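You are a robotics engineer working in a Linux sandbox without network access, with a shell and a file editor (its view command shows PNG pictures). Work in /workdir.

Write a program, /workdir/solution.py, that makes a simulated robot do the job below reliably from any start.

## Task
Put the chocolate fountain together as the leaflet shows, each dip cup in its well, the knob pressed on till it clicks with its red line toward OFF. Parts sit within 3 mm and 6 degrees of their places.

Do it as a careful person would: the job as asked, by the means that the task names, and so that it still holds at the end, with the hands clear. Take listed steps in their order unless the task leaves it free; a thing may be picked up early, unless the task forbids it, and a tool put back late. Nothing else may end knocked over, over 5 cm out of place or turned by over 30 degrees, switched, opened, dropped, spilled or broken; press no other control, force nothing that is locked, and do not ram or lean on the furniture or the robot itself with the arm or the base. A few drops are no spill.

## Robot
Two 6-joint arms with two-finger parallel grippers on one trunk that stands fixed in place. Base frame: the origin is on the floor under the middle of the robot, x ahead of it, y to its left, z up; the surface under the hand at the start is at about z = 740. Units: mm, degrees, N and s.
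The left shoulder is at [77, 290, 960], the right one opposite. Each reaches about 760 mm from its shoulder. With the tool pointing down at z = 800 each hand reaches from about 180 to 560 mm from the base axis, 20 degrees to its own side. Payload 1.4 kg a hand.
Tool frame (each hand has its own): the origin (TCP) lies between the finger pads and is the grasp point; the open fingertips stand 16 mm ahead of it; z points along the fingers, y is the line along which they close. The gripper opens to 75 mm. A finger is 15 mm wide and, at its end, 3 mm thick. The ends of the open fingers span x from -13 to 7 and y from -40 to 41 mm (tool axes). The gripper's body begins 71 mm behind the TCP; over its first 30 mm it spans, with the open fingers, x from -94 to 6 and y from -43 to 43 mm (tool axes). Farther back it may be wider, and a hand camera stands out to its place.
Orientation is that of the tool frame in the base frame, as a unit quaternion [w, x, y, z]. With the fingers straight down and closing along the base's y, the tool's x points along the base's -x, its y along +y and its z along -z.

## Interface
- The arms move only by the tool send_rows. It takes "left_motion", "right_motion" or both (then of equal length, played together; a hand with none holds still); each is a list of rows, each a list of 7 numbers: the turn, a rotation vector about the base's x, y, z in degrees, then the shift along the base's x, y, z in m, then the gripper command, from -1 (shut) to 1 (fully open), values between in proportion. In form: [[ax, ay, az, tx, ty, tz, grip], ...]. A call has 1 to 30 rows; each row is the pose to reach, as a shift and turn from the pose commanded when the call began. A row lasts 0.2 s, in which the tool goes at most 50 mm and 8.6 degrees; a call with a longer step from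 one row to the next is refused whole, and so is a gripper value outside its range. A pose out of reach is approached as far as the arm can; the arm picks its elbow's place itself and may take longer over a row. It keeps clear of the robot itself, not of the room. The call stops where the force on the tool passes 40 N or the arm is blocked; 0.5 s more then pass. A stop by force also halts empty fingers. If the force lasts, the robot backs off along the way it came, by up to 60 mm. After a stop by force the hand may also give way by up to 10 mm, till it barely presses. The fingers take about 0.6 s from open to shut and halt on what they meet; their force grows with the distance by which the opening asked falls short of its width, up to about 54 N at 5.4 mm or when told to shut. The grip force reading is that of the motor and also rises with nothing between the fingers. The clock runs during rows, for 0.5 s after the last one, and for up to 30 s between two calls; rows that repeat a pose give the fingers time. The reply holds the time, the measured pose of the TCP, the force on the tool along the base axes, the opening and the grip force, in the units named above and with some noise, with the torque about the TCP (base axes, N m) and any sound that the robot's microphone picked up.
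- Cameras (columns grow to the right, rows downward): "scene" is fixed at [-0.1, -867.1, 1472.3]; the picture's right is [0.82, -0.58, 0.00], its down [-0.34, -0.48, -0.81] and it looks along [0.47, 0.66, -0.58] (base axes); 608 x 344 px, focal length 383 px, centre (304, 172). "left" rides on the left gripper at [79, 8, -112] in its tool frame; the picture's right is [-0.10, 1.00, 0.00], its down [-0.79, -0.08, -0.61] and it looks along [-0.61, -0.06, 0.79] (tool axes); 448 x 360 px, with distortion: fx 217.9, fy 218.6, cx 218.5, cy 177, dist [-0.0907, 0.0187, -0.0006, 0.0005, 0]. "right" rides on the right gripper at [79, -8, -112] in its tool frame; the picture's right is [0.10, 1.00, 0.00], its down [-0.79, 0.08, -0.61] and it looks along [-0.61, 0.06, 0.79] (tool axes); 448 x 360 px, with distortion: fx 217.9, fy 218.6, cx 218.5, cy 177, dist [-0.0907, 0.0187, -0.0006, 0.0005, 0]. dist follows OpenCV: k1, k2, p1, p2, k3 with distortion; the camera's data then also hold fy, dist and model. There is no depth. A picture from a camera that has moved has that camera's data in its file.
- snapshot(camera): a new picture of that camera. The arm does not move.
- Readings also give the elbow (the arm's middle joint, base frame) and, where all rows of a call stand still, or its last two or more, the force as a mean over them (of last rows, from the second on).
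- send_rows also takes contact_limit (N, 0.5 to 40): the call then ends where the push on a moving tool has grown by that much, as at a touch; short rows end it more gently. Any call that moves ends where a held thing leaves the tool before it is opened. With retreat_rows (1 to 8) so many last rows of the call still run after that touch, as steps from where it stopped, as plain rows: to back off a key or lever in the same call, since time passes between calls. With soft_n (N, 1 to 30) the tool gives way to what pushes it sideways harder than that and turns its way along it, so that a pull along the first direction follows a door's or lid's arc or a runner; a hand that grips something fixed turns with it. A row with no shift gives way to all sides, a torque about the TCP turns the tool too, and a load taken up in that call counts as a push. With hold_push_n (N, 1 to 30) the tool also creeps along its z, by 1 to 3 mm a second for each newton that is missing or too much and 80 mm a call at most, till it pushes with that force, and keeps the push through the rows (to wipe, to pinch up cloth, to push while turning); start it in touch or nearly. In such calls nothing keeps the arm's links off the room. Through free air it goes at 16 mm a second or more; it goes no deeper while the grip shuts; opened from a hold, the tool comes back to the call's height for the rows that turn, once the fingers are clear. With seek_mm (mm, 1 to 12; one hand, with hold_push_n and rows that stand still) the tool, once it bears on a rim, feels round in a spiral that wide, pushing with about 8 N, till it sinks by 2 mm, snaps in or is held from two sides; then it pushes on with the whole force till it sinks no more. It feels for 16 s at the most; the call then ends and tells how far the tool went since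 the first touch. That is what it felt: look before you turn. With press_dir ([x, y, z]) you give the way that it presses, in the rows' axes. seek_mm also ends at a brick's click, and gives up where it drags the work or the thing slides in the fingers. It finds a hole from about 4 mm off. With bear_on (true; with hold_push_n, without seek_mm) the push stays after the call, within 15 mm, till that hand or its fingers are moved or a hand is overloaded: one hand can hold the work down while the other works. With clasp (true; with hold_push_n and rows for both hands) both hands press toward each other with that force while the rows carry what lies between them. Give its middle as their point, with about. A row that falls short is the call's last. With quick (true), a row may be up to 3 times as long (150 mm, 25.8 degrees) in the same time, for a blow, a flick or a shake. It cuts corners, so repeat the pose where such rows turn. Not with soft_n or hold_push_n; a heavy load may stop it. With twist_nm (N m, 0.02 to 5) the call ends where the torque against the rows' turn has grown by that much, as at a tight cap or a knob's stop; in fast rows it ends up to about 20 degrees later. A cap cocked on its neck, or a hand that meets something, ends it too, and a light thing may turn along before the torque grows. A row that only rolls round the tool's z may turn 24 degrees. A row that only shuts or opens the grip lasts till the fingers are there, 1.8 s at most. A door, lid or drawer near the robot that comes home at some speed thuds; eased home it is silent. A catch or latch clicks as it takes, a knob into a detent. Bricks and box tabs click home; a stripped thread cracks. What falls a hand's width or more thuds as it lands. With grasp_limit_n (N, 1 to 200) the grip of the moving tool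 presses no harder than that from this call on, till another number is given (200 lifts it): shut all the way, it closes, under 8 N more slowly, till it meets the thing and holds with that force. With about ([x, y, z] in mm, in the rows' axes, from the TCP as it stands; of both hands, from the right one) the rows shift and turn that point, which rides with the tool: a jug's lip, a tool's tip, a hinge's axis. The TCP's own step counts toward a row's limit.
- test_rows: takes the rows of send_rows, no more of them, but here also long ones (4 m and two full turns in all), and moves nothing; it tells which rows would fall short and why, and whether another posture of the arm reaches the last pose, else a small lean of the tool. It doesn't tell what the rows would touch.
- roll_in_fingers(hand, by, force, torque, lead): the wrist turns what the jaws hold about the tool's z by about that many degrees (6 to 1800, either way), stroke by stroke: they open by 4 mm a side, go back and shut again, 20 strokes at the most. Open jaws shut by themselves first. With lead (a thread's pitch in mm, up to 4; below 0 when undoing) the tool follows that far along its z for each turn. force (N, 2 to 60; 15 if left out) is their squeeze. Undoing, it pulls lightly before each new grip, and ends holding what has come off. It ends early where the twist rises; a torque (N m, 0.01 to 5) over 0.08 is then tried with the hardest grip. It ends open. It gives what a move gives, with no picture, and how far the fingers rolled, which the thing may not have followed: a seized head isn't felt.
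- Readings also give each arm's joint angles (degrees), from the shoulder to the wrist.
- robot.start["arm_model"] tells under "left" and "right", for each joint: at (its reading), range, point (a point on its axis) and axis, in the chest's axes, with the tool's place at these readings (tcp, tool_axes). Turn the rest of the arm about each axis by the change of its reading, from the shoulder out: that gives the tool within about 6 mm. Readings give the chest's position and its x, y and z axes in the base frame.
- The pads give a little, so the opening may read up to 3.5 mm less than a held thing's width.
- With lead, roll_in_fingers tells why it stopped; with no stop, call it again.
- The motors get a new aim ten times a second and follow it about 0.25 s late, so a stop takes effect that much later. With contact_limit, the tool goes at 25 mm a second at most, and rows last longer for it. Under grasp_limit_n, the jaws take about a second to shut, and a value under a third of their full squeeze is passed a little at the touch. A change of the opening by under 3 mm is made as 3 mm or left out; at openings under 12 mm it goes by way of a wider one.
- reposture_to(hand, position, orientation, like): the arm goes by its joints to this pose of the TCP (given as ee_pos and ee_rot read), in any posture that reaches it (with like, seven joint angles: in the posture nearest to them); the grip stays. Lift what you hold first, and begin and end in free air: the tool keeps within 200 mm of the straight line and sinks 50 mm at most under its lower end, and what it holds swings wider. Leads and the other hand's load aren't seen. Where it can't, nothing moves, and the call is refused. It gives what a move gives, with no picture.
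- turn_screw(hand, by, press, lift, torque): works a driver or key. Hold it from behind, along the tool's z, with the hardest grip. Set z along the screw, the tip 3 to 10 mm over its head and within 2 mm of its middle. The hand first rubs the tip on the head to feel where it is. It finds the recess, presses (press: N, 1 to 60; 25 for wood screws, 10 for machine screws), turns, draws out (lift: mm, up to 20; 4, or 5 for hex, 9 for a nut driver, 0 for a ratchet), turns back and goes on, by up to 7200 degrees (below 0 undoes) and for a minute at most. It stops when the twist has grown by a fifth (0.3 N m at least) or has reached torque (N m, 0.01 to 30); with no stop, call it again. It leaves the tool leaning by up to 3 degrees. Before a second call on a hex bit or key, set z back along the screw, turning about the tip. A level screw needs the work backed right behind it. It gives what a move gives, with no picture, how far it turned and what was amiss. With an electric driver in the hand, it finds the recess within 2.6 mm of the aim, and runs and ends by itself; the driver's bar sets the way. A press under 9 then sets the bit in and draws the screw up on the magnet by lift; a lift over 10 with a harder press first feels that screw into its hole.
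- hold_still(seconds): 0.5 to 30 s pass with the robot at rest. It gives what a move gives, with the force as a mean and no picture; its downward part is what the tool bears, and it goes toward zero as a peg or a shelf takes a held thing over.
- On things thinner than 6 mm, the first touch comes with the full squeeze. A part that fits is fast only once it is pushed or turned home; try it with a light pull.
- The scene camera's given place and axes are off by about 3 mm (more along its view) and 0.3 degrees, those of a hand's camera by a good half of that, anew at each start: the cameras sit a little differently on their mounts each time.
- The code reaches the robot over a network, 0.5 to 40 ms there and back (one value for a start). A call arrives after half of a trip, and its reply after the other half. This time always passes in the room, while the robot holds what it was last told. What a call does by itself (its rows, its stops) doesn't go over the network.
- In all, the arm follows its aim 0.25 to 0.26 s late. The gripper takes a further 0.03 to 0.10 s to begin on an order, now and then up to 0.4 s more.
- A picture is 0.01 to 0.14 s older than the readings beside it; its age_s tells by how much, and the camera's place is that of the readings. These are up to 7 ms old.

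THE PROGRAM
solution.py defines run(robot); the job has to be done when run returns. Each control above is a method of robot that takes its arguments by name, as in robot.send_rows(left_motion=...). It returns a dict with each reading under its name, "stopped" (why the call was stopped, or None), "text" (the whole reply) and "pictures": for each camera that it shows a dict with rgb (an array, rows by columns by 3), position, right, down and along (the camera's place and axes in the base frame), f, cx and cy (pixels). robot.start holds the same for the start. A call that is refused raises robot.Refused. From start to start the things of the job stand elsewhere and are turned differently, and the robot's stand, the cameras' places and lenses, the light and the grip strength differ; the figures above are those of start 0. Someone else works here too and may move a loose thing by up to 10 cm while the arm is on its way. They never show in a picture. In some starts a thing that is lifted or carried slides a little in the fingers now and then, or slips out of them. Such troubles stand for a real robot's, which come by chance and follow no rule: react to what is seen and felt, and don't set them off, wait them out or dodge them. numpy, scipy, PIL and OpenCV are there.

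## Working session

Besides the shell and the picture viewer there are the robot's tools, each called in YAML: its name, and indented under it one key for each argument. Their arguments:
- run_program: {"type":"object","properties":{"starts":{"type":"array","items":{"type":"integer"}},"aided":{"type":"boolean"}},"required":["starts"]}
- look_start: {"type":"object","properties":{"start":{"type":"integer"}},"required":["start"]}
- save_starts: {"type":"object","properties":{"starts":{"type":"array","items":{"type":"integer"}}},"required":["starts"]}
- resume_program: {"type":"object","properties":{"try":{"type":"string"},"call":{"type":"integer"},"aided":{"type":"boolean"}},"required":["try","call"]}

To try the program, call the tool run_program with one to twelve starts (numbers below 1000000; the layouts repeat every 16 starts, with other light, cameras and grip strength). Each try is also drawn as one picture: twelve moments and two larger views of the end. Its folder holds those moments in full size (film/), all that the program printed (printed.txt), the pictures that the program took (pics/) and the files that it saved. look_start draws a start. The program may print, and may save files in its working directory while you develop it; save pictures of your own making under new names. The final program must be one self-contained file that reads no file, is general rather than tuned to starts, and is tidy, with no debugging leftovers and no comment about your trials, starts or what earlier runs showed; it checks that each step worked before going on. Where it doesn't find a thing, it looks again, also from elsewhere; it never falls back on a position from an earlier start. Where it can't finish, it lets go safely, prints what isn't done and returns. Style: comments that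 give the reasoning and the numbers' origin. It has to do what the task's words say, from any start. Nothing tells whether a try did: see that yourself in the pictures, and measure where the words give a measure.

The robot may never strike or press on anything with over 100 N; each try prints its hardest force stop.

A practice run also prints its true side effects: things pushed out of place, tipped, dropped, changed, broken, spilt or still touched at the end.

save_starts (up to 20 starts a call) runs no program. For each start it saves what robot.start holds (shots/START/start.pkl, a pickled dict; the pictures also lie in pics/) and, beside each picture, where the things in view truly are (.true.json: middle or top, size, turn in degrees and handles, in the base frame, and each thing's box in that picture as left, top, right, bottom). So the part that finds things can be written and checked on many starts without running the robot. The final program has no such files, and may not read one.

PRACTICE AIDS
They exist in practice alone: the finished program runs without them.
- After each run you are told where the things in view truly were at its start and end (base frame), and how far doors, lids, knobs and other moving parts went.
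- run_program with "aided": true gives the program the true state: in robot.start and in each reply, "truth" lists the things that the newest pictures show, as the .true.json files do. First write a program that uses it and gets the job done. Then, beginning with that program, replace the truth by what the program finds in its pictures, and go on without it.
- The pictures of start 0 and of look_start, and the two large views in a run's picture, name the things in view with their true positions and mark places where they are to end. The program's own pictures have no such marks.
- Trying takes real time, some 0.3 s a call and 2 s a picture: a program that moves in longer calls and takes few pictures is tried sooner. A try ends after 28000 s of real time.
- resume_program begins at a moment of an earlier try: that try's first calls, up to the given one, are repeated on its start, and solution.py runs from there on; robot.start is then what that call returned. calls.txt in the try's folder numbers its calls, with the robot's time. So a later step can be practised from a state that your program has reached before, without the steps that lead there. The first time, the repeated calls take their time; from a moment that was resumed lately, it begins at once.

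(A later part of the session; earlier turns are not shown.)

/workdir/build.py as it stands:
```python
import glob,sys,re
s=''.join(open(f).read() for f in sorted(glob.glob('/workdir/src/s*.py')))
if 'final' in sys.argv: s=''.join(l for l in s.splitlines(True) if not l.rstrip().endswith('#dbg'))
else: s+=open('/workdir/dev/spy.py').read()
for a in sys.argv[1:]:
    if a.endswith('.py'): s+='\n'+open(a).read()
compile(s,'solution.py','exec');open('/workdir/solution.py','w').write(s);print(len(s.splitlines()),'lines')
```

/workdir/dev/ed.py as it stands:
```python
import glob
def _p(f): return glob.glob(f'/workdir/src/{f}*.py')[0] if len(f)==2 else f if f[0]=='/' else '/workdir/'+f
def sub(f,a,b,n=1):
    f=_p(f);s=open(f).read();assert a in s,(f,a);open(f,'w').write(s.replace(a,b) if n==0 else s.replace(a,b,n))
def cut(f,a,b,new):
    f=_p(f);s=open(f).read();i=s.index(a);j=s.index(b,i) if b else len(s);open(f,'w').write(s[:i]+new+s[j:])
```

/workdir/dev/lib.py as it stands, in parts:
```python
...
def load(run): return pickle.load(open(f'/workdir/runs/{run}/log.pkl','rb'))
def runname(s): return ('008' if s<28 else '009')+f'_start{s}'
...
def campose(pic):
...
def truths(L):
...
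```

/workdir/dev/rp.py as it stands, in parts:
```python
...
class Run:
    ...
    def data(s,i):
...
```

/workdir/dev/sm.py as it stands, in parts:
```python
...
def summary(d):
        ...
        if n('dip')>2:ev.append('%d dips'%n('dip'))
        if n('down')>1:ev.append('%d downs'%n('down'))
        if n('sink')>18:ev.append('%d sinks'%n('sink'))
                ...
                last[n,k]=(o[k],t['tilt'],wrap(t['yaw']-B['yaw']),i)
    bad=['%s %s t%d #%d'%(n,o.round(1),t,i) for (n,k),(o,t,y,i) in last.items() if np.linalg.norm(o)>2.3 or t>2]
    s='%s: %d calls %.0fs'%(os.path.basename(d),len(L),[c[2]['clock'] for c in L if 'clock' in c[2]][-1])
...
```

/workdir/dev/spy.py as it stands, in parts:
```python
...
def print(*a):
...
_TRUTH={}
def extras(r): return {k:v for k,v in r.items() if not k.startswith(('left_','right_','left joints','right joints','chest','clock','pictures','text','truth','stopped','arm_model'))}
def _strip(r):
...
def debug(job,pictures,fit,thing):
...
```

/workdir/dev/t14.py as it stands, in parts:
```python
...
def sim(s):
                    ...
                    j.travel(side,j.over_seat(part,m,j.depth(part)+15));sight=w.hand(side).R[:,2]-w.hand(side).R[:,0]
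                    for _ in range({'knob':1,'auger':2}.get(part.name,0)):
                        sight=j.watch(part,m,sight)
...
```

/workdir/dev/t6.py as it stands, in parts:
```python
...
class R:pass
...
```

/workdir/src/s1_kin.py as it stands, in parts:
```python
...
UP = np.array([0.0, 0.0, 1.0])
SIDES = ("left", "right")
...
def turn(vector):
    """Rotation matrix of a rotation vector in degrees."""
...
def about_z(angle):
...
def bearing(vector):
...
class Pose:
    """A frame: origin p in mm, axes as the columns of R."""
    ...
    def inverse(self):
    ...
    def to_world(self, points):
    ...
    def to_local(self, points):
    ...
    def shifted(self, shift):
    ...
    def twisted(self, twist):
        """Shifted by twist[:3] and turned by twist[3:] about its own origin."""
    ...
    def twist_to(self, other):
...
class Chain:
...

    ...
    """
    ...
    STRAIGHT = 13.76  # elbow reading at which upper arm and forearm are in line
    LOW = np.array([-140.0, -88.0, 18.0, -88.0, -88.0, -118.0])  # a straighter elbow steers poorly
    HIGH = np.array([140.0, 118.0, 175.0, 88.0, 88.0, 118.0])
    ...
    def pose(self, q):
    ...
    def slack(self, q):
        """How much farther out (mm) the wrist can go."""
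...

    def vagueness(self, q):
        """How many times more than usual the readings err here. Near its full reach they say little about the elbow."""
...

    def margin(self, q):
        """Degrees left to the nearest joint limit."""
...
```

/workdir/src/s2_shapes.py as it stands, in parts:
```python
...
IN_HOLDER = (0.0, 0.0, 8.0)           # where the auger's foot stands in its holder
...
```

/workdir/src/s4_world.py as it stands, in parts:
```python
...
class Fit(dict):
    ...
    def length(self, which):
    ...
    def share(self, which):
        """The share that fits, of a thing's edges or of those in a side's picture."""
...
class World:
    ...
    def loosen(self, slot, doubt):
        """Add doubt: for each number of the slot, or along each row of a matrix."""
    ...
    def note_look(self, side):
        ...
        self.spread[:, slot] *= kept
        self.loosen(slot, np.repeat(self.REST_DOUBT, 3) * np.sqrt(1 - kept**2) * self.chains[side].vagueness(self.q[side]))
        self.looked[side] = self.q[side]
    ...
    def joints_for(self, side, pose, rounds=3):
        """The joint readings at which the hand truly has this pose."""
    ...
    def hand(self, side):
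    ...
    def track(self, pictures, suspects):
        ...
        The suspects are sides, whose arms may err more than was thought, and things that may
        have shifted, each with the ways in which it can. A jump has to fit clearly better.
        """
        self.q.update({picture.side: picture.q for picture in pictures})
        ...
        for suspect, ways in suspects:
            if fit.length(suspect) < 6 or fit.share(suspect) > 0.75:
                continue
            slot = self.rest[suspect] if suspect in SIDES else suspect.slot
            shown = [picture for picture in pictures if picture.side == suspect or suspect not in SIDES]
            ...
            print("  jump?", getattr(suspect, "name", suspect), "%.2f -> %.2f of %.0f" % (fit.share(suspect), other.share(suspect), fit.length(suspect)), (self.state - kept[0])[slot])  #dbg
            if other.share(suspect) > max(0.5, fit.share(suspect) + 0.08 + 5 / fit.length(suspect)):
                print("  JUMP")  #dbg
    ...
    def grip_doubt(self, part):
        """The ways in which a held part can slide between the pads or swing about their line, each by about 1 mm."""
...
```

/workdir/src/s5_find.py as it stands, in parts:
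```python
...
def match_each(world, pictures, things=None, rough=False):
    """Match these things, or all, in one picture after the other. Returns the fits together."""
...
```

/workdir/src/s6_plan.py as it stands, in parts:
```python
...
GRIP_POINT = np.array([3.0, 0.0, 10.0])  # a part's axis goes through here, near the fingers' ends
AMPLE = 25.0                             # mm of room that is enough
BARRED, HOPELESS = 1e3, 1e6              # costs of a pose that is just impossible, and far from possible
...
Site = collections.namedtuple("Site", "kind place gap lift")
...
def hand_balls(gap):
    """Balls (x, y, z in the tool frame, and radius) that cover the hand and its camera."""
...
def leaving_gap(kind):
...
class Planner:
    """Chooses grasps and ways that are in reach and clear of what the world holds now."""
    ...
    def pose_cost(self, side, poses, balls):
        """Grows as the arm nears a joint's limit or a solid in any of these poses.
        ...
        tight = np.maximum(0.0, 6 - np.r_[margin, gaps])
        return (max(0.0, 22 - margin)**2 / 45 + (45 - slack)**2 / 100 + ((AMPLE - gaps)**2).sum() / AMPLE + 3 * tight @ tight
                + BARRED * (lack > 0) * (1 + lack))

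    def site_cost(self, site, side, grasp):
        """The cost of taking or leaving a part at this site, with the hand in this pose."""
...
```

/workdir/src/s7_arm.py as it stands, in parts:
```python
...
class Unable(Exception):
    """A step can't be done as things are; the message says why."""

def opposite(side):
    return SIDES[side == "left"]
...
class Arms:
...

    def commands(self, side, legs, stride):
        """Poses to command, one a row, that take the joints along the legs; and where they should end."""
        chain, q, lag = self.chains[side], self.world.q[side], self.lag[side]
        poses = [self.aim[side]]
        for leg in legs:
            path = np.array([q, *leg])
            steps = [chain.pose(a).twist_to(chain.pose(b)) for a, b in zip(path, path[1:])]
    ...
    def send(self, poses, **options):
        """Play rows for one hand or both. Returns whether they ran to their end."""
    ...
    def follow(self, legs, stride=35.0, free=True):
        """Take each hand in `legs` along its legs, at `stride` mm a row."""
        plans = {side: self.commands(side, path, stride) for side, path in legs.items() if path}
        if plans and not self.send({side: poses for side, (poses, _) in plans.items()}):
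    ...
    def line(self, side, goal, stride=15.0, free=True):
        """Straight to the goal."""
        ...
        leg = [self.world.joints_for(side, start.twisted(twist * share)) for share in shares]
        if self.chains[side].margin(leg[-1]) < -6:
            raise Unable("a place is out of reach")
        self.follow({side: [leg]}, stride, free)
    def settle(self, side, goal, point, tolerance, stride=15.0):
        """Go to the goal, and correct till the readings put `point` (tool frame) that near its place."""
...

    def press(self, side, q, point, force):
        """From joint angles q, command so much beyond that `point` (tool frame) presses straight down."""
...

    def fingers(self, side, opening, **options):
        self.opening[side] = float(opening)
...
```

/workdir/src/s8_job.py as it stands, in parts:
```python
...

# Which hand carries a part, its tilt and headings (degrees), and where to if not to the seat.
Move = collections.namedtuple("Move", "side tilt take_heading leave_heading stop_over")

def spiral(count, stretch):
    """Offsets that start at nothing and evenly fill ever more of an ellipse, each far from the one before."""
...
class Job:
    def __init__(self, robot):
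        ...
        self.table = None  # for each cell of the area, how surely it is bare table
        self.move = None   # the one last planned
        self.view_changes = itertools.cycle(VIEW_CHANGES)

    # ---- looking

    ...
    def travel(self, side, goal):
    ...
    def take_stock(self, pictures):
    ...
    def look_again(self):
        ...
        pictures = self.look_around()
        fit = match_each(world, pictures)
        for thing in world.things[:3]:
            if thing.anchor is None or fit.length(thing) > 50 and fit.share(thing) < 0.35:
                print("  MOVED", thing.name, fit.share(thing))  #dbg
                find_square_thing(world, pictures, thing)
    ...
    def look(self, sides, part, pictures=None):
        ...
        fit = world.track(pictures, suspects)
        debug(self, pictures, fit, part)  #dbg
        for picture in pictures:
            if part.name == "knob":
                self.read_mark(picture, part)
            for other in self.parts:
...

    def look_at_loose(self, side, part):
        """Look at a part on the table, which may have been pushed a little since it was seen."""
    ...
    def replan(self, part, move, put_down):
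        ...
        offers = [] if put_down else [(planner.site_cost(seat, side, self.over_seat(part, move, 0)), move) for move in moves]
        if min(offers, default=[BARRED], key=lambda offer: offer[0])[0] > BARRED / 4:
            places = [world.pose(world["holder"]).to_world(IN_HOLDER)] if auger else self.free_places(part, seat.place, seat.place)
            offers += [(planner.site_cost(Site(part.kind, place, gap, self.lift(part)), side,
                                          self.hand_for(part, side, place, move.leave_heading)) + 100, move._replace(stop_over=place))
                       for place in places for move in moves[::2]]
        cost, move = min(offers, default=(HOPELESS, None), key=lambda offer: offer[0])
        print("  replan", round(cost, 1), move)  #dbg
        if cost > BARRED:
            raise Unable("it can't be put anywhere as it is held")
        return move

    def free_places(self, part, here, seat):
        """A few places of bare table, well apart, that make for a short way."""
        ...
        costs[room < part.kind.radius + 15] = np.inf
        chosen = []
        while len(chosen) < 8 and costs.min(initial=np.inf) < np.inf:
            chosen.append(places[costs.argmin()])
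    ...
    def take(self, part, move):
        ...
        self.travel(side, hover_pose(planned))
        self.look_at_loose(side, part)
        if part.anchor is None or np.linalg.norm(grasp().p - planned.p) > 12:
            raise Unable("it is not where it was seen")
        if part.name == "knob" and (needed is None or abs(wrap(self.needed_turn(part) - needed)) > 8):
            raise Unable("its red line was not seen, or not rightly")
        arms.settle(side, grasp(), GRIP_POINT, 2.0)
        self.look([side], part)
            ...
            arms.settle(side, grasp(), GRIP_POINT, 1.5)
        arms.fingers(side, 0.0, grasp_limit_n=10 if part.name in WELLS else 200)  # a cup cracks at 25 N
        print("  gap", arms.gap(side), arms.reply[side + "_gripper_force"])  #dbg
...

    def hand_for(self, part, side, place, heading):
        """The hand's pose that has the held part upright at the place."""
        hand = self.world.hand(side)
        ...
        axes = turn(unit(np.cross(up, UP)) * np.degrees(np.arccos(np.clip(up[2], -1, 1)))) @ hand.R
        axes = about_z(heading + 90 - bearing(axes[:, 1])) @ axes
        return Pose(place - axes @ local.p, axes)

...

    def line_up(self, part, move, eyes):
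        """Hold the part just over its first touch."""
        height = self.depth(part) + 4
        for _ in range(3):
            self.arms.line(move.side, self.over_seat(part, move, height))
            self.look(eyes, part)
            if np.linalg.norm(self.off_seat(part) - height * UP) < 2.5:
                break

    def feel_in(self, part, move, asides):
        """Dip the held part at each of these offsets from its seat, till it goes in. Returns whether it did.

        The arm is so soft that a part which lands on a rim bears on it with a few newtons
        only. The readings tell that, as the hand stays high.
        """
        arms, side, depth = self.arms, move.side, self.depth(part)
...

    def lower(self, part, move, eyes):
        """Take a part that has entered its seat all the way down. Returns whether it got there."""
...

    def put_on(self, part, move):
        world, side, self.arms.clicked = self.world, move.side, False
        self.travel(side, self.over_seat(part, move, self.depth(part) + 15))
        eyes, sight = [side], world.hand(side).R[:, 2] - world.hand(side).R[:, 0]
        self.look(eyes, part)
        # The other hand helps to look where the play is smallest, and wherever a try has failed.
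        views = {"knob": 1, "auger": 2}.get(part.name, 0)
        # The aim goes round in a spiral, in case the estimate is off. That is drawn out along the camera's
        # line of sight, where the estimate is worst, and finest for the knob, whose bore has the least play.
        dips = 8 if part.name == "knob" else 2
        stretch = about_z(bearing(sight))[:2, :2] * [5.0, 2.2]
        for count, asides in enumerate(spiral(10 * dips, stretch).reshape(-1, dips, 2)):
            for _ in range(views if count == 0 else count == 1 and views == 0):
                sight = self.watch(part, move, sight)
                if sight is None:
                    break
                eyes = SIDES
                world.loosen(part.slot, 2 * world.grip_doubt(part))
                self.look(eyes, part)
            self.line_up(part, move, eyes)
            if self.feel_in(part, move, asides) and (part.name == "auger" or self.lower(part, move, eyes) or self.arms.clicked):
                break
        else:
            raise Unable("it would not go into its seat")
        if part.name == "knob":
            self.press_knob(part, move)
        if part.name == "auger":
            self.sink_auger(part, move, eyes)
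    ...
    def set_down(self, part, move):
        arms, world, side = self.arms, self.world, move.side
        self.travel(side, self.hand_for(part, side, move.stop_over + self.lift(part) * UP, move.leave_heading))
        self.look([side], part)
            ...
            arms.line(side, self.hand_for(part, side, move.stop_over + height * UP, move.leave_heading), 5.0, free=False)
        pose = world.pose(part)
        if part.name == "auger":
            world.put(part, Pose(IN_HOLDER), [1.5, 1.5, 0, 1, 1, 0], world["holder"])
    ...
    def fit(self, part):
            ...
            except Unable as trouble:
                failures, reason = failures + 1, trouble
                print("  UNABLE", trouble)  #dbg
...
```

```bash
cd /workdir; for s in 37 28 31; do echo $s; grep -h "^RES\|^side\|UNABLE\|Error" runs/032_start$s/out.txt | sed 's/true out//g; s/RES //' | cut -c1-150; done
```

```text
37
side left long sleeve 29.09859425182005
q2 80  |  606 z 816 tilt 3 -read -3 15 -est 8 2 |  606 z 816 tilt 3 -read -3 15 -est 8 2
q2 59  |  648 z 816 tilt 3 -read -4 14 -est 6 2 |  648 z 816 tilt 3 -read -4 13 -est 6 2
q2 50  |  663 z 817 tilt 4 -read -5 14 -est 5 3 |  663 z 817 tilt 4 -read -5 13 -est 5 2
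q2 44  |  671 z 816 tilt 4 -read -6 13 -est 4 2 |  671 z 816 tilt 4 -read -6 14 -est 4 3
q2 38  |  676 z 816 tilt 4 -read -8 13 -est 3 2 |  676 z 816 tilt 4 -read -7 13 -est 3 3
q2 34  |  679 z 816 tilt 4 -read -8 13 -est 2 2 |  679 z 816 tilt 4 -read -8 13 -est 2 3
q2 26  |  681 z 816 tilt 4 -read -11 14 -est -1 3 |  678 z 812 tilt 3 -read -13 12 -est -3 2
q2 22  |  677 z 820 tilt 4 -read -19 13 -est -8 2 |  677 z 820 tilt 4 -read -18 13 -est -8 2
q2 25  |  666 z 803 tilt 2 -read -27 1 -est -17 -9 |  676 z 818 tilt 4 -read -19 13 -est -8 2
q2 18  |  674 z 808 tilt 3 -read -19 12 -est -9 2 |  673 z 808 tilt 3 -read -19 12 -est -9 2
q2 21  |  669 z 788 tilt 0 -read -22 -10 -est -12 -20 |  669 z 797 tilt 2 -read -19 11 -est -9 1
q2 32  |  677 z 817 tilt 4 -read -12 12 -est -1 2 |  678 z 820 tilt 4 -read -11 13 -est -1 2
q2 44  |  671 z 815 tilt 4 -read -7 12 -est 4 1 |  671 z 815 tilt 4 -read -7 13 -est 4 2
q2 60  |  649 z 817 tilt 4 -read -6 13 -est 5 1 |  649 z 817 tilt 4 -read -5 14 -est 6 2
side right crown 16.56812666241848
q2 80  |  621 z 814 tilt 5 -read -4 -1 -est 7 1 |  621 z 813 tilt 5 -read -5 -2 -est 6 1
q2 61  |  663 z 812 tilt 5 -read -4 -2 -est 7 1 |  663 z 813 tilt 5 -read -4 -2 -est 7 2
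q2 50  |  680 z 811 tilt 4 -read -5 -2 -est 7 1 |  680 z 811 tilt 4 -read -5 -2 -est 7 1
q2 44  |  689 z 812 tilt 4 -read -4 -2 -est 7 2 |  689 z 812 tilt 4 -read -4 -2 -est 7 2
q2 38  |  694 z 813 tilt 4 -read -4 -2 -est 7 2 |  694 z 813 tilt 4 -read -5 -2 -est 7 1
q2 33  |  699 z 812 tilt 4 -read -4 -2 -est 7 1 |  699 z 812 tilt 4 -read -4 -2 -est 7 1
q2 28  |  703 z 811 tilt 4 -read -4 -3 -est 7 1 |  702 z 811 tilt 4 -read -5 -3 -est 6 1
q2 24  |  704 z 812 tilt 4 -read -4 -3 -est 7 1 |  704 z 812 tilt 4 -read -4 -3 -est 7 1
q2 18  |  706 z 811 tilt 4 -read -4 -2 -est 7 1 |  706 z 811 tilt 4 -read -5 -3 -est 6 1
q2 15  |  707 z 812 tilt 5 -read -4 -3 -est 7 1 |  707 z 812 tilt 5 -read -3 -3 -est 7 1
q2 23  |  704 z 806 tilt 4 -read -4 -3 -est 7 1 |  704 z 806 tilt 4 -read -4 -3 -est 7 1
q2 32  |  699 z 808 tilt 4 -read -4 -4 -est 7 0 |  699 z 808 tilt 4 -read -4 -3 -est 7 0
q2 45  |  688 z 809 tilt 4 -read -4 -4 -est 7 -0 |  688 z 809 tilt 4 -read -4 -3 -est 7 1
q2 60  |  665 z 809 tilt 4 -read -4 -4 -est 7 -0 |  664 z 809 tilt 4 -read -5 -3 -est 7 -0
28
side left large tier 7.547581607309949
q2 81  |  620 z 802 tilt 2 -read -3 -7 -est 3 0 |  620 z 802 tilt 2 -read -3 -8 -est 3 -0
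q2 60  |  664 z 801 tilt 2 -read -3 -8 -est 3 1 |  664 z 801 tilt 2 -read -3 -9 -est 3 0
q2 50  |  681 z 803 tilt 2 -read -3 -8 -est 3 2 |  681 z 803 tilt 2 -read -3 -9 -est 2 1
q2 44  |  690 z 802 tilt 2 -read -4 -10 -est 2 -0 |  689 z 801 tilt 2 -read -3 -9 -est 2 1
q2 38  |  697 z 803 tilt 2 -read -3 -9 -est 2 2 |  697 z 803 tilt 2 -read -3 -9 -est 2 1
q2 32  |  702 z 804 tilt 2 -read -4 -10 -est 1 0 |  702 z 804 tilt 2 -read -3 -9 -est 2 2
q2 26  |  704 z 805 tilt 3 -read -3 -9 -est 1 1 |  704 z 805 tilt 3 -read -4 -9 -est 1 1
q2 20  |  707 z 805 tilt 3 -read -4 -9 -est 0 1 |  707 z 805 tilt 3 -read -4 -9 -est 0 1
q2 22  |  705 z 798 tilt 2 -read -5 -12 -est -0 -1 |  704 z 796 tilt 2 -read -4 -9 -est 0 1
q2 19  |  705 z 797 tilt 2 -read -5 -12 -est -1 -1 |  704 z 798 tilt 2 -read -5 -9 -est -1 1
q2 22  |  707 z 803 tilt 3 -read -4 -11 -est 0 -0 |  707 z 803 tilt 3 -read -4 -10 -est 1 1
q2 33  |  699 z 803 tilt 2 -read -4 -10 -est 1 1 |  699 z 803 tilt 3 -read -4 -10 -est 1 1
q2 43  |  691 z 804 tilt 2 -read -3 -9 -est 2 1 |  691 z 804 tilt 2 -read -3 -9 -est 2 1
q2 60  |  666 z 806 tilt 3 -read -3 -9 -est 2 0 |  666 z 806 tilt 3 -read -3 -9 -est 2 1
side right medium tier 15.176215221066782
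q2 80  |  615 z 805 tilt 3 -read -2 1 -est -1 1 |  614 z 805 tilt 3 -read -3 1 -est -2 0
q2 60  |  657 z 803 tilt 2 -read -2 -0 -est -1 -0 |  657 z 804 tilt 3 -read -2 0 -est -1 1
q2 50  |  674 z 805 tilt 3 -read -2 -0 -est -1 0 |  674 z 805 tilt 3 -read -2 -1 -est -1 -0
q2 44  |  682 z 806 tilt 3 -read -3 -0 -est -2 0 |  682 z 806 tilt 3 -read -3 -0 -est -2 -0
q2 37  |  689 z 806 tilt 3 -read -2 -1 -est -1 -1 |  689 z 806 tilt 3 -read -2 -0 -est -1 0
q2 33  |  694 z 806 tilt 3 -read -2 -0 -est -1 0 |  694 z 806 tilt 3 -read -2 -1 -est -1 -0
q2 28  |  698 z 806 tilt 3 -read -2 -1 -est -2 -0 |  698 z 806 tilt 3 -read -3 -1 -est -2 -0
q2 18  |  700 z 807 tilt 3 -read -2 -0 -est -1 -0 |  700 z 806 tilt 3 -read -2 -1 -est -1 -1
q2 19  |  702 z 805 tilt 3 -read -2 -1 -est -1 -1 |  702 z 805 tilt 3 -read -2 -1 -est -1 -1
q2 21  |  699 z 800 tilt 3 -read -3 -2 -est -2 -2 |  699 z 800 tilt 3 -read -2 -1 -est -2 -0
q2 22  |  700 z 807 tilt 4 -read -3 -1 -est -2 -1 |  700 z 807 tilt 4 -read -3 -2 -est -2 -1
q2 34  |  693 z 804 tilt 3 -read -2 -1 -est -1 -1 |  693 z 804 tilt 3 -read -2 -1 -est -1 -1
q2 44  |  682 z 805 tilt 3 -read -2 -2 -est -2 -1 |  682 z 805 tilt 3 -read -2 -1 -est -2 -1
q2 60  |  659 z 807 tilt 3 -read -2 -1 -est -2 -1 |  659 z 807 tilt 3 -read -2 -0 -est -1 -0
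31
side left large tier 7.546181334562753
q2 80  |  615 z 800 tilt 3 -read -2 -1 -est 6 -1 |  615 z 800 tilt 3 -read -2 -2 -est 6 -1
q2 60  |  658 z 799 tilt 3 -read -3 -2 -est 5 -0 |  659 z 799 tilt 3 -read -2 -2 -est 6 -1
q2 49  |  675 z 801 tilt 3 -read -2 -2 -est 6 -0 |  675 z 801 tilt 3 -read -2 -2 -est 6 0
q2 44  |  682 z 801 tilt 3 -read -3 -3 -est 5 -0 |  682 z 801 tilt 3 -read -3 -2 -est 5 0
q2 37  |  690 z 800 tilt 3 -read -3 -2 -est 5 1 |  690 z 800 tilt 3 -read -3 -3 -est 5 0
q2 34  |  694 z 800 tilt 4 -read -3 -2 -est 5 0 |  694 z 800 tilt 4 -read -3 -3 -est 5 -0
q2 29  |  698 z 803 tilt 4 -read -3 -3 -est 5 0 |  698 z 803 tilt 4 -read -3 -3 -est 5 -0
q2 24  |  700 z 803 tilt 4 -read -2 -3 -est 5 0 |  700 z 803 tilt 4 -read -2 -3 -est 5 0
q2 20  |  703 z 802 tilt 4 -read -2 -3 -est 5 -0 |  703 z 802 tilt 4 -read -2 -3 -est 5 -0
q2 21  |  703 z 801 tilt 4 -read -2 -4 -est 6 -0 |  702 z 801 tilt 4 -read -2 -3 -est 5 -0
q2 20  |  705 z 808 tilt 4 -read -1 -3 -est 7 0 |  705 z 809 tilt 4 -read -1 -2 -est 7 1
q2 33  |  695 z 798 tilt 3 -read -2 -2 -est 6 1 |  695 z 799 tilt 4 -read -2 -3 -est 5 0
q2 43  |  684 z 799 tilt 3 -read -3 -3 -est 5 -1 |  684 z 799 tilt 3 -read -3 -3 -est 5 -1
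q2 60  |  660 z 801 tilt 3 -read -2 -3 -est 6 -1 |  660 z 801 tilt 3 -read -2 -3 -est 6 -1
side right small tier 7.544937075042684
q2 80  |  630 z 808 tilt 3 -read 0 -9 -est 6 1 |  630 z 808 tilt 3 -read -0 -9 -est 5 1
q2 60  |  674 z 807 tilt 3 -read 1 -9 -est 6 1 |  674 z 808 tilt 3 -read 0 -9 -est 6 1
q2 49  |  690 z 809 tilt 3 -read -0 -10 -est 5 1 |  691 z 810 tilt 3 -read 1 -10 -est 6 1
q2 43  |  698 z 810 tilt 3 -read 0 -10 -est 6 1 |  698 z 810 tilt 3 -read 0 -10 -est 6 1
q2 38  |  703 z 803 tilt 3 -read -0 -11 -est 5 -0 |  703 z 803 tilt 3 -read -0 -10 -est 5 0
q2 32  |  709 z 811 tilt 4 -read -1 -10 -est 5 0 |  709 z 811 tilt 4 -read -1 -11 -est 5 0
q2 28  |  711 z 812 tilt 4 -read -1 -10 -est 4 1 |  711 z 812 tilt 4 -read -1 -10 -est 4 1
q2 24  |  711 z 811 tilt 4 -read -3 -10 -est 2 0 |  711 z 811 tilt 4 -read -4 -11 -est 2 0
q2 20  |  709 z 810 tilt 4 -read -7 -11 -est -1 -0 |  709 z 810 tilt 4 -read -6 -11 -est -1 -0
q2 18  |  709 z 810 tilt 4 -read -6 -11 -est -1 0 |  709 z 810 tilt 4 -read -6 -11 -est -1 0
q2 17  |  711 z 815 tilt 4 -read -6 -11 -est -1 -1 |  711 z 815 tilt 4 -read -6 -11 -est -0 -0
q2 34  |  707 z 805 tilt 3 -read -1 -11 -est 5 -1 |  707 z 805 tilt 3 -read -1 -11 -est 5 -0
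q2 44  |  697 z 806 tilt 3 -read 0 -11 -est 6 -0 |  697 z 806 tilt 3 -read 0 -11 -est 6 -0
q2 59  |  675 z 808 tilt 3 -read 0 -11 -est 6 -1 |  675 z 809 tilt 3 -read 0 -10 -est 6 0
```

```bash
cd /workdir/dev; export OMP_NUM_THREADS=1 OPENBLAS_NUM_THREADS=1; cat > p2.py <<'E'
from ed import *
cut('s1','    def vagueness(self, q):','    def margin(self, q):','''    def eased(self, q):
        """These angles, or if the elbow is nearly straight, those for a few mm less of reach.

        Below a reading of 30 degrees the hand gets no farther, and may even fall back.
        """
        return q + max(0.0, 30.0 - q[2]) * np.array([0.0, -0.49, 1.0, -0.51, 0.0, 0.0])

''')
sub('s1','''    LOW = np.array([-140.0, -88.0, 18.0, -88.0, -88.0, -118.0])  # a straighter elbow steers poorly''',
'''    LOW = np.array([-140.0, -88.0, 8.0, -88.0, -88.0, -118.0])''')
sub('s4',' * self.chains[side].vagueness(self.q[side]))',')')
sub('s4','''            if fit.length(suspect) < 6 or fit.share(suspect) > 0.75:
                continue
''','''            stretched = suspect in SIDES and self.q[suspect][2] < 45
            if fit.length(suspect) < 6 or fit.share(suspect) > 0.75 and not stretched:
                continue
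''')
sub('s4','''            if other.share(suspect) > max(0.5, fit.share(suspect) + 0.08 + 5 / fit.length(suspect)):''',
'''            if other.share(suspect) > max(0.5, fit.share(suspect) + (-0.02 if stretched else 0.08 + 5 / fit.length(suspect))):''')
sub('s4','''each with the ways in which it can. A jump has to fit clearly better.
''','''each with the ways in which it can. A jump has to fit clearly better,
        except for an arm near its full reach, which often falls short of its readings.
''')
sub('s6','''        return (max(0.0, 22 - margin)**2 / 45 + (45 - slack)**2 / 100 + ((AMPLE - gaps)**2).sum() / AMPLE + 3 * tight @ tight
                + BARRED * (lack > 0) * (1 + lack))''','''        return (max(0.0, 22 - margin)**2 / 45 + (45 - slack)**2 / 100 + 1.5 * max(0.0, 12 - slack)**2
                + ((AMPLE - gaps)**2).sum() / AMPLE + 3 * tight @ tight + BARRED * (lack > 0) * (1 + lack))''')
sub('s7','path = np.array([q, *leg])','path = np.array([q, *map(chain.eased, leg)])')
sub('s7','''        if self.chains[side].margin(leg[-1]) < -6:
''','''        if self.chains[side].margin(leg[-1]) < -25:
''')
cut('s7','    def press(self','    def fingers(','''    def bearing_down(self, side, q, point, force):
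        """The joint angles to command so that, with the arm held at q, `point` (tool frame) presses straight down."""
        chain = self.chains[side]
        heights = np.array([chain.pose(q + np.degrees(1e-4) * joint).to_world(point)[2] for joint in np.eye(6)])
        levers = (heights - chain.pose(q).to_world(point)[2]) / 1e-4 / 1000
        return q - np.degrees(force * levers / self.STIFFNESS)

    def press(self, side, q, point, force):
        twist = self.aim[side].twist_to(self.chains[side].pose(self.bearing_down(side, q, point, force)))
        count = int(max(np.linalg.norm(twist[:3]) / 10, np.linalg.norm(twist[3:]) / 2)) + 1
        self.send({side: [self.aim[side].twisted(twist * min(1, (i + 1) / count)) for i in range(count + 1)]})

''')
E
python3 p2.py; grep -n "margin" ../src/s[678]*.py | cut -c1-190
```

```text
../src/s6_plan.py:96:        chain, margin, slack, gaps = self.world.chains[side], 99.0, 45.0, AMPLE
../src/s6_plan.py:98:            if chain.margin(chain.solve(pose)) < -40:  # more than the arm's errors can make up for
../src/s6_plan.py:101:            margin, slack = min(margin, chain.margin(q)), min(slack, chain.slack(q))
../src/s6_plan.py:102:            if margin < -20:
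../src/s6_plan.py:105:            lack = max(0.0, -margin) / 2 + max(0.0, -gaps.min())
../src/s6_plan.py:108:        tight = np.maximum(0.0, 6 - np.r_[margin, gaps])
../src/s6_plan.py:109:        return (max(0.0, 22 - margin)**2 / 45 + (45 - slack)**2 / 100 + 1.5 * max(0.0, 12 - slack)**2
../src/s6_plan.py:174:            if chain.margin(self.world.joints_for(side, via)) > 2:
../src/s6_plan.py:200:                if lack >= least_lack or chain.margin(q) < -3 or (gaps < np.minimum(wanted, 5)).any():
../src/s7_arm.py:113:        if self.chains[side].margin(leg[-1]) < -25:
../src/s8_job.py:435:        self.arms.line(side, max(goals, key=lambda goal: min(self.arms.chains[side].margin(self.world.joints_for(side, goal)), 0)))
```

```bash
cd /workdir/dev; export OMP_NUM_THREADS=1 OPENBLAS_NUM_THREADS=1; cat > p3.py <<'E'
from ed import *
sub('s7','''        if self.chains[side].margin(leg[-1]) < -25:
''','''        if self.chains[side].margin(self.chains[side].eased(leg[-1])) < -6 or leg[-1][2] < -10:
''')
sub('s6','''            if chain.margin(self.world.joints_for(side, via)) > 2:
''','''            q = self.world.joints_for(side, via)
            if chain.margin(q) > 2 and chain.slack(q) > 5:
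''')
sub('s7','''    def commands(self, side, legs, stride):
        """Poses to command, one a row, that take the joints along the legs; and where they should end."""
        chain, q, lag = self.chains[side], self.world.q[side], self.lag[side]''','''    def commands(self, side, q, legs, stride):
        """Poses to command, one a row, that take the joints from q along the legs; and where they should end."""
        chain, lag = self.chains[side], self.lag[side]''')
sub('s7','self.commands(side, path, stride)','self.commands(side, self.world.q[side], path, stride)')
sub('s7','''    def fingers(''','''    def rub(self, side, poses, point, force):
        """Go slowly through these poses while `point` presses down on something."""
        path = [self.bearing_down(side, self.world.joints_for(side, pose), point, force) for pose in poses]
        self.send({side: self.commands(side, path[0], [path[1:]], 1.4)[0]})

    def fingers(''')
sub('s7','''def opposite(side):''','''class Astray(Unable):
    """The room is no longer as it was seen."""


def opposite(side):''')
# job
sub('s8','''# Which hand carries a part, its tilt and headings (degrees), and where to if not to the seat.
Move = collections.namedtuple("Move", "side tilt take_heading leave_heading stop_over")''','''# Which hand carries a part, its tilt and headings (degrees); where to if not to the seat, and how tipped.
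Move = collections.namedtuple("Move", "side tilt take_heading leave_heading stop_over tip", defaults=[0.0])''')
sub('s8','''        self.move = None   # the one last planned
''','''        self.move = None   # the one last planned
        self.astray = False  # whether the base fitted badly when it was last in view
        self.excused = None  # the part for which that has been looked into
''')
sub('s8','''            if thing.anchor is None or fit.length(thing) > 50 and fit.share(thing) < 0.35:''',
'''            if thing.anchor is None or fit.length(thing) > 50 and fit.share(thing) < 0.35 or thing is self.base and self.astray:''')
sub('s8','''        match_each(world, pictures)
        self.take_stock(pictures)
''','''        match_each(world, pictures)
        self.astray = False
        self.take_stock(pictures)
''')
sub('s8','''        debug(self, pictures, fit, part)  #dbg
''','''        debug(self, pictures, fit, part)  #dbg
        if fit.length(self.base) > 50:
            self.astray = fit.share(self.base) < 0.3
''')
sub('s8','''    def look_at_loose(''','''    def check_base(self, part):
        if self.astray and self.excused is not part:
            self.excused = part
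            raise Astray("the base is not where it was seen")

    def look_at_loose(''')
cut('s8','        if min(offers, default=[BARRED]','        cost, move = min(offers, default','''        places = [world.pose(world["holder"]).to_world(IN_HOLDER)] if auger else self.free_places(part, seat.place, seat.place)
        # A part that has slid or swung far may have to be let go from a few mm up, or tipped; it rights itself.
        for drop, tip in itertools.product((0, 6, 15), (0,) if auger else (0, 15, -15, 30, -30)):
            if any(cost < (BARRED if drop or tip else BARRED / 4) for cost, _ in offers):
                break
            for place, move in itertools.product(places, moves[::2]):
                place = place + (drop + part.kind.radius * np.sin(np.radians(abs(tip)))) * UP
                pose = self.hand_for(part, side, place, move.leave_heading, tip)
                offers.append((planner.site_cost(Site(part.kind, place, gap, self.lift(part)), side, pose) + 100,
                               move._replace(stop_over=place, tip=tip)))
''')
sub('s8','''        chosen = []
''','''        if self.astray:  # it may be anywhere within 100 mm
            costs += 10 * np.maximum(0.0, 280 + part.kind.radius - np.linalg.norm(places - self.world.pose(self.base).p, axis=1))
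        chosen = []
''')
sub('s8','''        self.look_at_loose(side, part)
''','''        self.look_at_loose(side, part)
        self.check_base(part)
''')
cut('s8','        arms.settle(side, grasp(), GRIP_POINT, 2.0)','        arms.fingers(side, 0.0','''        for _ in range(3):
            arms.settle(side, grasp(), GRIP_POINT, 2.0)
            self.look([side], part)
            if part.anchor is None:
                self.draw_back(side)
                raise Unable("it has gone from between the fingers")
            miss = np.linalg.norm(world.hand(side).p - grasp().p)
            if miss < 5.0:
                break
        if 2.0 < miss < 5.0:
            arms.settle(side, grasp(), GRIP_POINT, 1.5)
''')
sub('s8','''    def hand_for(self, part, side, place, heading):
        """The hand's pose that has the held part upright at the place."""''','''    def hand_for(self, part, side, place, heading, tip=0.0):
        """The hand's pose that has the held part at the place: upright, or so tipped about the jaws' line."""''')
sub('s8','''bearing(axes[:, 1])) @ axes
''','''bearing(axes[:, 1])) @ axes @ turn([0.0, tip, 0.0])
''')
sub('s8','''    def line_up(self''','''    def check_room(self, part, pose):
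        """A part that has swung in the fingers is set upright by tilting the hand, which may then not fit in."""
        if Planner(self.world, [part]).pose_cost(part.carrier, [pose], hand_balls(leaving_gap(part.kind))) > 4 * BARRED:
            raise Unable("there is no room for the hand as it holds it")

    def line_up(self''')
sub('s8','''            self.arms.line(move.side, self.over_seat(part, move, height))
            self.look(eyes, part)
''','''            self.arms.line(move.side, self.over_seat(part, move, height))
            self.look(eyes, part)
            self.check_room(part, self.over_seat(part, move, 0))
''')
sub('s8','''    def lower(self''','''    def slide_on(self, knob, move):
        """Rest the knob on the shaft's end and slide it to and fro, ever farther out, till it drops on. Returns whether it did.

        Its bore has less play than the hand can be placed to. A little twisting keeps it from sticking.
        """
        arms, world, side, depth = self.arms, self.world, move.side, self.depth(knob)
        touch = Pose(world.pose(self.base).to_world(self.seat(knob)) + depth * UP)
        grip, point = touch.inverse() @ self.over_seat(knob, move, depth), world.hand(side).to_local(world.pose(knob).p)
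        outward = about_z(bearing(touch.p - arms.chains[side].foot))
        poses = [touch.twisted([*outward @ [step / 13 - 4.5, 5.5 * (abs(step % 16 - 8) / 4 - 1), 0], 0, 0, 5 * np.sin(step * np.pi / 3)]) @ grip
                 for step in range(129)]
        arms.line(side, poses[0].shifted(4 * UP))
        arms.press(side, world.joints_for(side, poses[0]), point, 2.5)
        for first in range(0, 128, 8):
            print("  stroke", self.off_seat(knob) @ outward, arms.reply[side + "_force"])  #dbg
            if self.off_seat(knob)[2] < depth - 4:
                break
            arms.rub(side, poses[first:first + 9], point, 2.5)
        return self.off_seat(knob)[2] < depth - 4

    def lower(self''')
cut('s8','    def put_on(self','        if part.name == "knob":\n            self.press_knob','''    def put_on(self, part, move):
        world, side, self.arms.clicked = self.world, move.side, False
        self.check_room(part, self.over_seat(part, move, 0))
        self.travel(side, self.over_seat(part, move, self.depth(part) + 15))
        eyes, sight = [side], world.hand(side).R[:, 2] - world.hand(side).R[:, 0]
        self.look(eyes, part)
        self.check_base(part)
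        # The aim goes round in a spiral, in case the estimate is off. That is drawn out
        # along the camera's line of sight, where the estimate is worst.
        tries = spiral(20, about_z(bearing(sight))[:2, :2] * [5.0, 2.2]).reshape(-1, 2, 2)
        for count, asides in enumerate(tries[:3] if part.name == "knob" else tries):
            # The other hand helps to look at the auger's far-off foot, and wherever a try has failed.
            for _ in range(2 * (count == 0) if part.name == "auger" else count == 1):
                sight = self.watch(part, move, sight)
                if sight is None:
                    break
                eyes = SIDES
                world.loosen(part.slot, 2 * world.grip_doubt(part))
                self.look(eyes, part)
            self.check_room(part, self.over_seat(part, move, 0))
            self.line_up(part, move, eyes)
            entered = self.slide_on(part, move) if part.name == "knob" else self.feel_in(part, move, asides)
            if entered and (part.name == "auger" or self.lower(part, move, eyes) or self.arms.clicked):
                break
        else:
            raise Unable("it would not go into its seat")
''')
cut('s8','        self.travel(side, self.hand_for(part, side, move.stop_over + self.lift','        pose = world.pose(part)\n        if part.name == "auger"','''
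        def over_place(height):
            return self.hand_for(part, side, move.stop_over + height * UP, move.leave_heading, move.tip)

        self.check_room(part, over_place(0))
        self.travel(side, over_place(self.lift(part)))
        self.look([side], part)
        self.check_room(part, over_place(0))
        for height in (self.lift(part) - 12, -2):
            arms.line(side, over_place(height), 5.0, free=False)
''')
sub('s8','failures, reason = failures + 1, trouble','failures, reason = failures + 1 + isinstance(trouble, Astray), trouble')
sub('dev/spy.py',"'truth','stopped','arm_model'","'truth','stopped','arm_model','stops so far'")
sub('dev/sm.py',"if n('down')>1","if n('stroke'):ev.append('%d strokes'%n('stroke'))\n        if n('down')>1")
sub('dev/sm.py',"'%s %s t%d #%d'%(n,o.round(1),t,i)","'%s %s t%d'%(n[:6],o.round().astype(int),t)")
E
python3 p3.py; cd ..; python3 build.py; sed -n '/def free_places/,/return chosen/p' src/s8_job.py; cd dev; sed -i "s/{'knob':1,'auger':2}/{'auger':2}/" t14.py; timeout 560 python3 t14.py
```

```text
2052 lines
    def free_places(self, part, here, seat):
        """A few places of bare table, well apart, that make for a short way."""
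        bare = cv2.distanceTransform((self.table > 0.5).astype(np.uint8), cv2.DIST_L2, 5) * CELL
        places = AREA[::5, ::5][bare[::5, ::5] > part.kind.radius + 12]
        room = np.min([solid.distance(pose.to_local(places + 5 * UP)) for solid, pose in self.world.solids([part])], axis=0)
        reaches = np.array([np.linalg.norm((places - chain.foot)[:, :2], axis=1) for chain in self.arms.chains.values()])
        costs = (np.linalg.norm(places - here, axis=1) + np.linalg.norm(places - seat, axis=1)) / 10
        costs += np.maximum(0, 60 - room + part.kind.radius) + np.maximum(0, reaches.min(0) - 420) / 3
        costs += np.maximum(0, reaches.max(0) - 520) / 8
        costs[room < part.kind.radius + 15] = np.inf
        if self.astray:  # it may be anywhere within 100 mm
            costs += 10 * np.maximum(0.0, 280 + part.kind.radius - np.linalg.norm(places - self.world.pose(self.base).p, axis=1))
        chosen = []
        while len(chosen) < 8 and costs.min(initial=np.inf) < np.inf:
            chosen.append(places[costs.argmin()])
            costs[np.linalg.norm(places - chosen[-1], axis=1) < 55] = np.inf
        return chosen
16 39s auge r89 110.6
17 39s 
18 36s knob l45 194.0
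19 57s teal r24 24.6>
20 37s auger FAIL plan no grasp is in reach and clear of other things
21 37s 
22 51s knob r1 151.0>, knob r41 73.1, auge r89 110.6
23 37s 
24 56s teal cup FAIL carry no way is clear
25 36s auger FAIL plan no grasp is in reach and clear of other things
26 46s pink cup FAIL to no way is clear
27 39s 
28 60s knob r30 113.9>, teal cup FAIL to no way is clear
29 56s teal r33 25.0>
30 37s 
31 36s 
```

```bash
cd /workdir/dev; export OMP_NUM_THREADS=1 OPENBLAS_NUM_THREADS=1; cat > z19.py <<'E'
from lib import *
E_=[700,690,745,690,688,690,738,686,690,675,690,635,697,690,696,705]
for s in range(16):
    T=truths(load(runname(s+16)));D=dict(T)
    print(s,'edge',E_[s],'holder',D['auger'].p[:2].round(),'base',D['base'].p[:2].round(),'far x',[(n,int(P.p[0]),int(P.p[1])) for n,P in T if P.p[0]>640 and n!='leaflet'])
E
python3 z19.py; cat t6.py | head -30
```

```text
0 edge 700 holder [ 653. -320.] base [504. -23.] far x [('large tier', 644, 407), ('auger', 653, -320), ('holder', 653, -320)]
1 edge 690 holder [ 585. -305.] base [494. -15.] far x [('large tier', 714, 410), ('purple cup', 696, -296)]
2 edge 745 holder [ 558. -310.] base [525.  80.] far x [('short sleeve', 677, 203), ('purple cup', 662, -75), ('knob', 675, 55)]
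3 edge 690 holder [ 644. -285.] base [498.  71.] far x [('short sleeve', 701, 274), ('auger', 644, -285), ('holder', 644, -285)]
4 edge 688 holder [ 676. -297.] base [511. -24.] far x [('auger', 676, -297), ('teal cup', 684, -450), ('holder', 676, -297)]
5 edge 690 holder [ 604. -447.] base [506. -70.] far x [('large tier', 752, 290)]
6 edge 738 holder [ 651. -392.] base [563.  -4.] far x [('large tier', 680, 279), ('auger', 651, -392), ('holder', 651, -392)]
7 edge 686 holder [ 588. -248.] base [511.  23.] far x [('long sleeve', 713, 255), ('large tier', 664, 402)]
8 edge 690 holder [ 519. -242.] base [492. 100.] far x [('large tier', 664, 353), ('teal cup', 672, -254)]
9 edge 675 holder [ 675. -386.] base [505. -94.] far x [('small tier', 689, -502), ('auger', 675, -386), ('holder', 675, -386)]
10 edge 690 holder [ 587. -293.] base [500.  19.] far x [('pink cup', 732, -294), ('yellow cup', 643, -393)]
11 edge 635 holder [ 537. -249.] base [483.  84.] far x [('large tier', 647, 358)]
12 edge 697 holder [ 582. -470.] base [ 489. -104.] far x [('large tier', 656, 259), ('teal cup', 745, -422)]
13 edge 690 holder [ 612. -346.] base [507.  32.] far x [('long sleeve', 731, 256)]
14 edge 696 holder [ 564. -357.] base [514. -26.] far x []
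15 edge 705 holder [ 592. -485.] base [ 494. -165.] far x [('short sleeve', 681, 18)]
from lib import *
# planner check on true layouts
import types
def debug(*a):pass
class R:pass
def make(s):
    r=R();r.start=pickle.load(open(f'../shots/{s%16}/start.pkl','rb'));j=Job(r);w=j.world;used=set()
    for n,P in truths(load(runname(s))):
        t=[t for t in w.things if t.name==n and t not in used][0];used.add(t);w.put(t,P,np.zeros(6))
    j.table=((AREA[...,0]>235)&(AREA[...,0]<800)&(np.abs(AREA[...,1]+60)<640)).astype(np.float32)
    w['knob'].mark=(0,1)
    return j
def job(s):
    import io,contextlib;f=io.StringIO();j=make(s);w=j.world;out=[];t0=time.time()
    for part in j.parts:
        for k in range(3):
            try:
                with contextlib.redirect_stdout(f):side,tilt,h0,h1,over=j.plan(part)
            except Unable: out.append(part.name+' FAIL '+f.getvalue().splitlines()[-1]);over=None
            else: out.append('%s %s%d %s%s'%(part.name[:4],side[0],tilt,f.getvalue().splitlines()[-1].split()[1],'' if over is None else '>'))
            if over is None:break
            w.put(part,Pose(over,about_z(h1-h0)@w.pose(part).R),np.zeros(6))
        w.put(part,Pose(j.seat(part)),np.zeros(6),j.base)
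    return '%d %.0fs '%(s,time.time()-t0)+', '.join(out)
if __name__=='__main__':
    from multiprocessing import Pool
    for r in Pool(2).imap(job,[int(a) for a in sys.argv[1:]] or range(16,32)):print(r,flush=True)
```

```bash
cd /workdir/dev; export OMP_NUM_THREADS=1 OPENBLAS_NUM_THREADS=1; cat > z13.py <<'E'
from lib import *
import warnings;warnings.simplefilter('ignore')
def counter_edge(data):
    xs=np.arange(540.,860.,4.)
    G=np.stack(np.meshgrid(xs,np.arange(-480,480,8.),[1088.],indexing='ij'),-1)[:,:,0]
    l=campose(data).to_local(G);u=(l[...,:2]/l[...,2:]*data['f']+[data['cx'],data['cy']]-.5).astype(np.float32)
    tone=cv2.remap(np.log(data['rgb'].astype(np.float32)+20),u,None,cv2.INTER_LINEAR,borderValue=(np.nan,)*3)
    P=tone.reshape(len(xs),-1,10,3)
    col=np.median(P,2);spk=np.median(np.abs(np.diff(P.mean(-1),axis=2)),2)
    sc=[]
    for i in range(10,len(xs)-16):
        step=np.linalg.norm(col[i+1:i+4].mean(0)-col[i-3:i].mean(0),axis=-1)
        ratio=np.log((spk[i+1:i+16].mean(0)+.005)/(spk[i-10:i-1].mean(0)+.005))
        sc.append(np.nanmean(np.minimum(step,.4)*ratio.clip(0,1.5)))
    st=np.nan_to_num(sc)
    return xs[st.argmax()+10],st.max(),np.sort(st[np.abs(np.arange(len(st))-st.argmax())>6])[-1]
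R=collections.defaultdict(list)
for s in range(16):
    d=pickle.load(open(f'../shots/{s}/start.pkl','rb'))['pictures']['scene'];R[s%16].append((s,*np.round(counter_edge(d),2)))
for d in sorted(glob.glob('../runs/008*')+glob.glob('../runs/009*'))+sorted(glob.glob('../runs/029*')+glob.glob('../runs/025*')):
    j=json.load(open(d+'/pics/000_scene.json')) if glob.glob(d+'/pics/000_scene.json') else pickle.load(open(d+'/calls.pkl','rb'))[0][2]['pictures']['scene']
    j['rgb']=cv2.imread(d+'/pics/000_scene.png');s=int(d.split('start')[1]);R[s%16].append((s,*np.round(counter_edge(j),2)))
E_=[700,690,745,690,688,690,738,686,690,675,690,635,697,690,696,705]
for k in R:print(k,E_[k],' '.join('| %d: %d %.2f %.2f'%r for r in R[k]))
E
python3 z13.py
```

```text
0 700 | 0: 696 0.24 0.12 | 16: 708 0.37 0.18 | 32: 704 0.20 0.11
1 690 | 1: 692 0.30 0.23 | 17: 684 0.39 0.15 | 33: 700 0.20 0.18
2 745 | 2: 744 0.24 0.23 | 18: 744 0.25 0.16 | 34: 744 0.45 0.22
3 690 | 3: 692 0.29 0.17 | 19: 696 0.40 0.19 | 35: 688 0.34 0.15
4 688 | 4: 688 0.40 0.10 | 20: 692 0.45 0.15 | 36: 700 0.34 0.14
5 690 | 5: 644 0.19 0.18 | 21: 696 0.33 0.06 | 37: 692 0.36 0.14 | 37: 692 0.36 0.14
6 738 | 6: 740 0.37 0.15 | 22: 740 0.48 0.19 | 38: 744 0.39 0.12
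7 686 | 7: 692 0.41 0.11 | 23: 688 0.37 0.16 | 39: 688 0.49 0.10
8 690 | 8: 688 0.41 0.15 | 24: 692 0.41 0.13 | 40: 688 0.35 0.14
9 675 | 9: 676 0.40 0.21 | 25: 684 0.39 0.16 | 41: 692 0.35 0.19
10 690 | 10: 688 0.47 0.16 | 26: 688 0.25 0.10 | 42: 700 0.36 0.12
11 635 | 11: 636 0.32 0.11 | 27: 632 0.40 0.16
12 697 | 12: 700 0.27 0.22 | 28: 696 0.28 0.15
13 690 | 13: 692 0.45 0.19 | 29: 688 0.37 0.11
14 696 | 14: 700 0.36 0.17 | 30: 692 0.40 0.15
15 705 | 15: 704 0.41 0.27 | 31: 688 0.24 0.16
```

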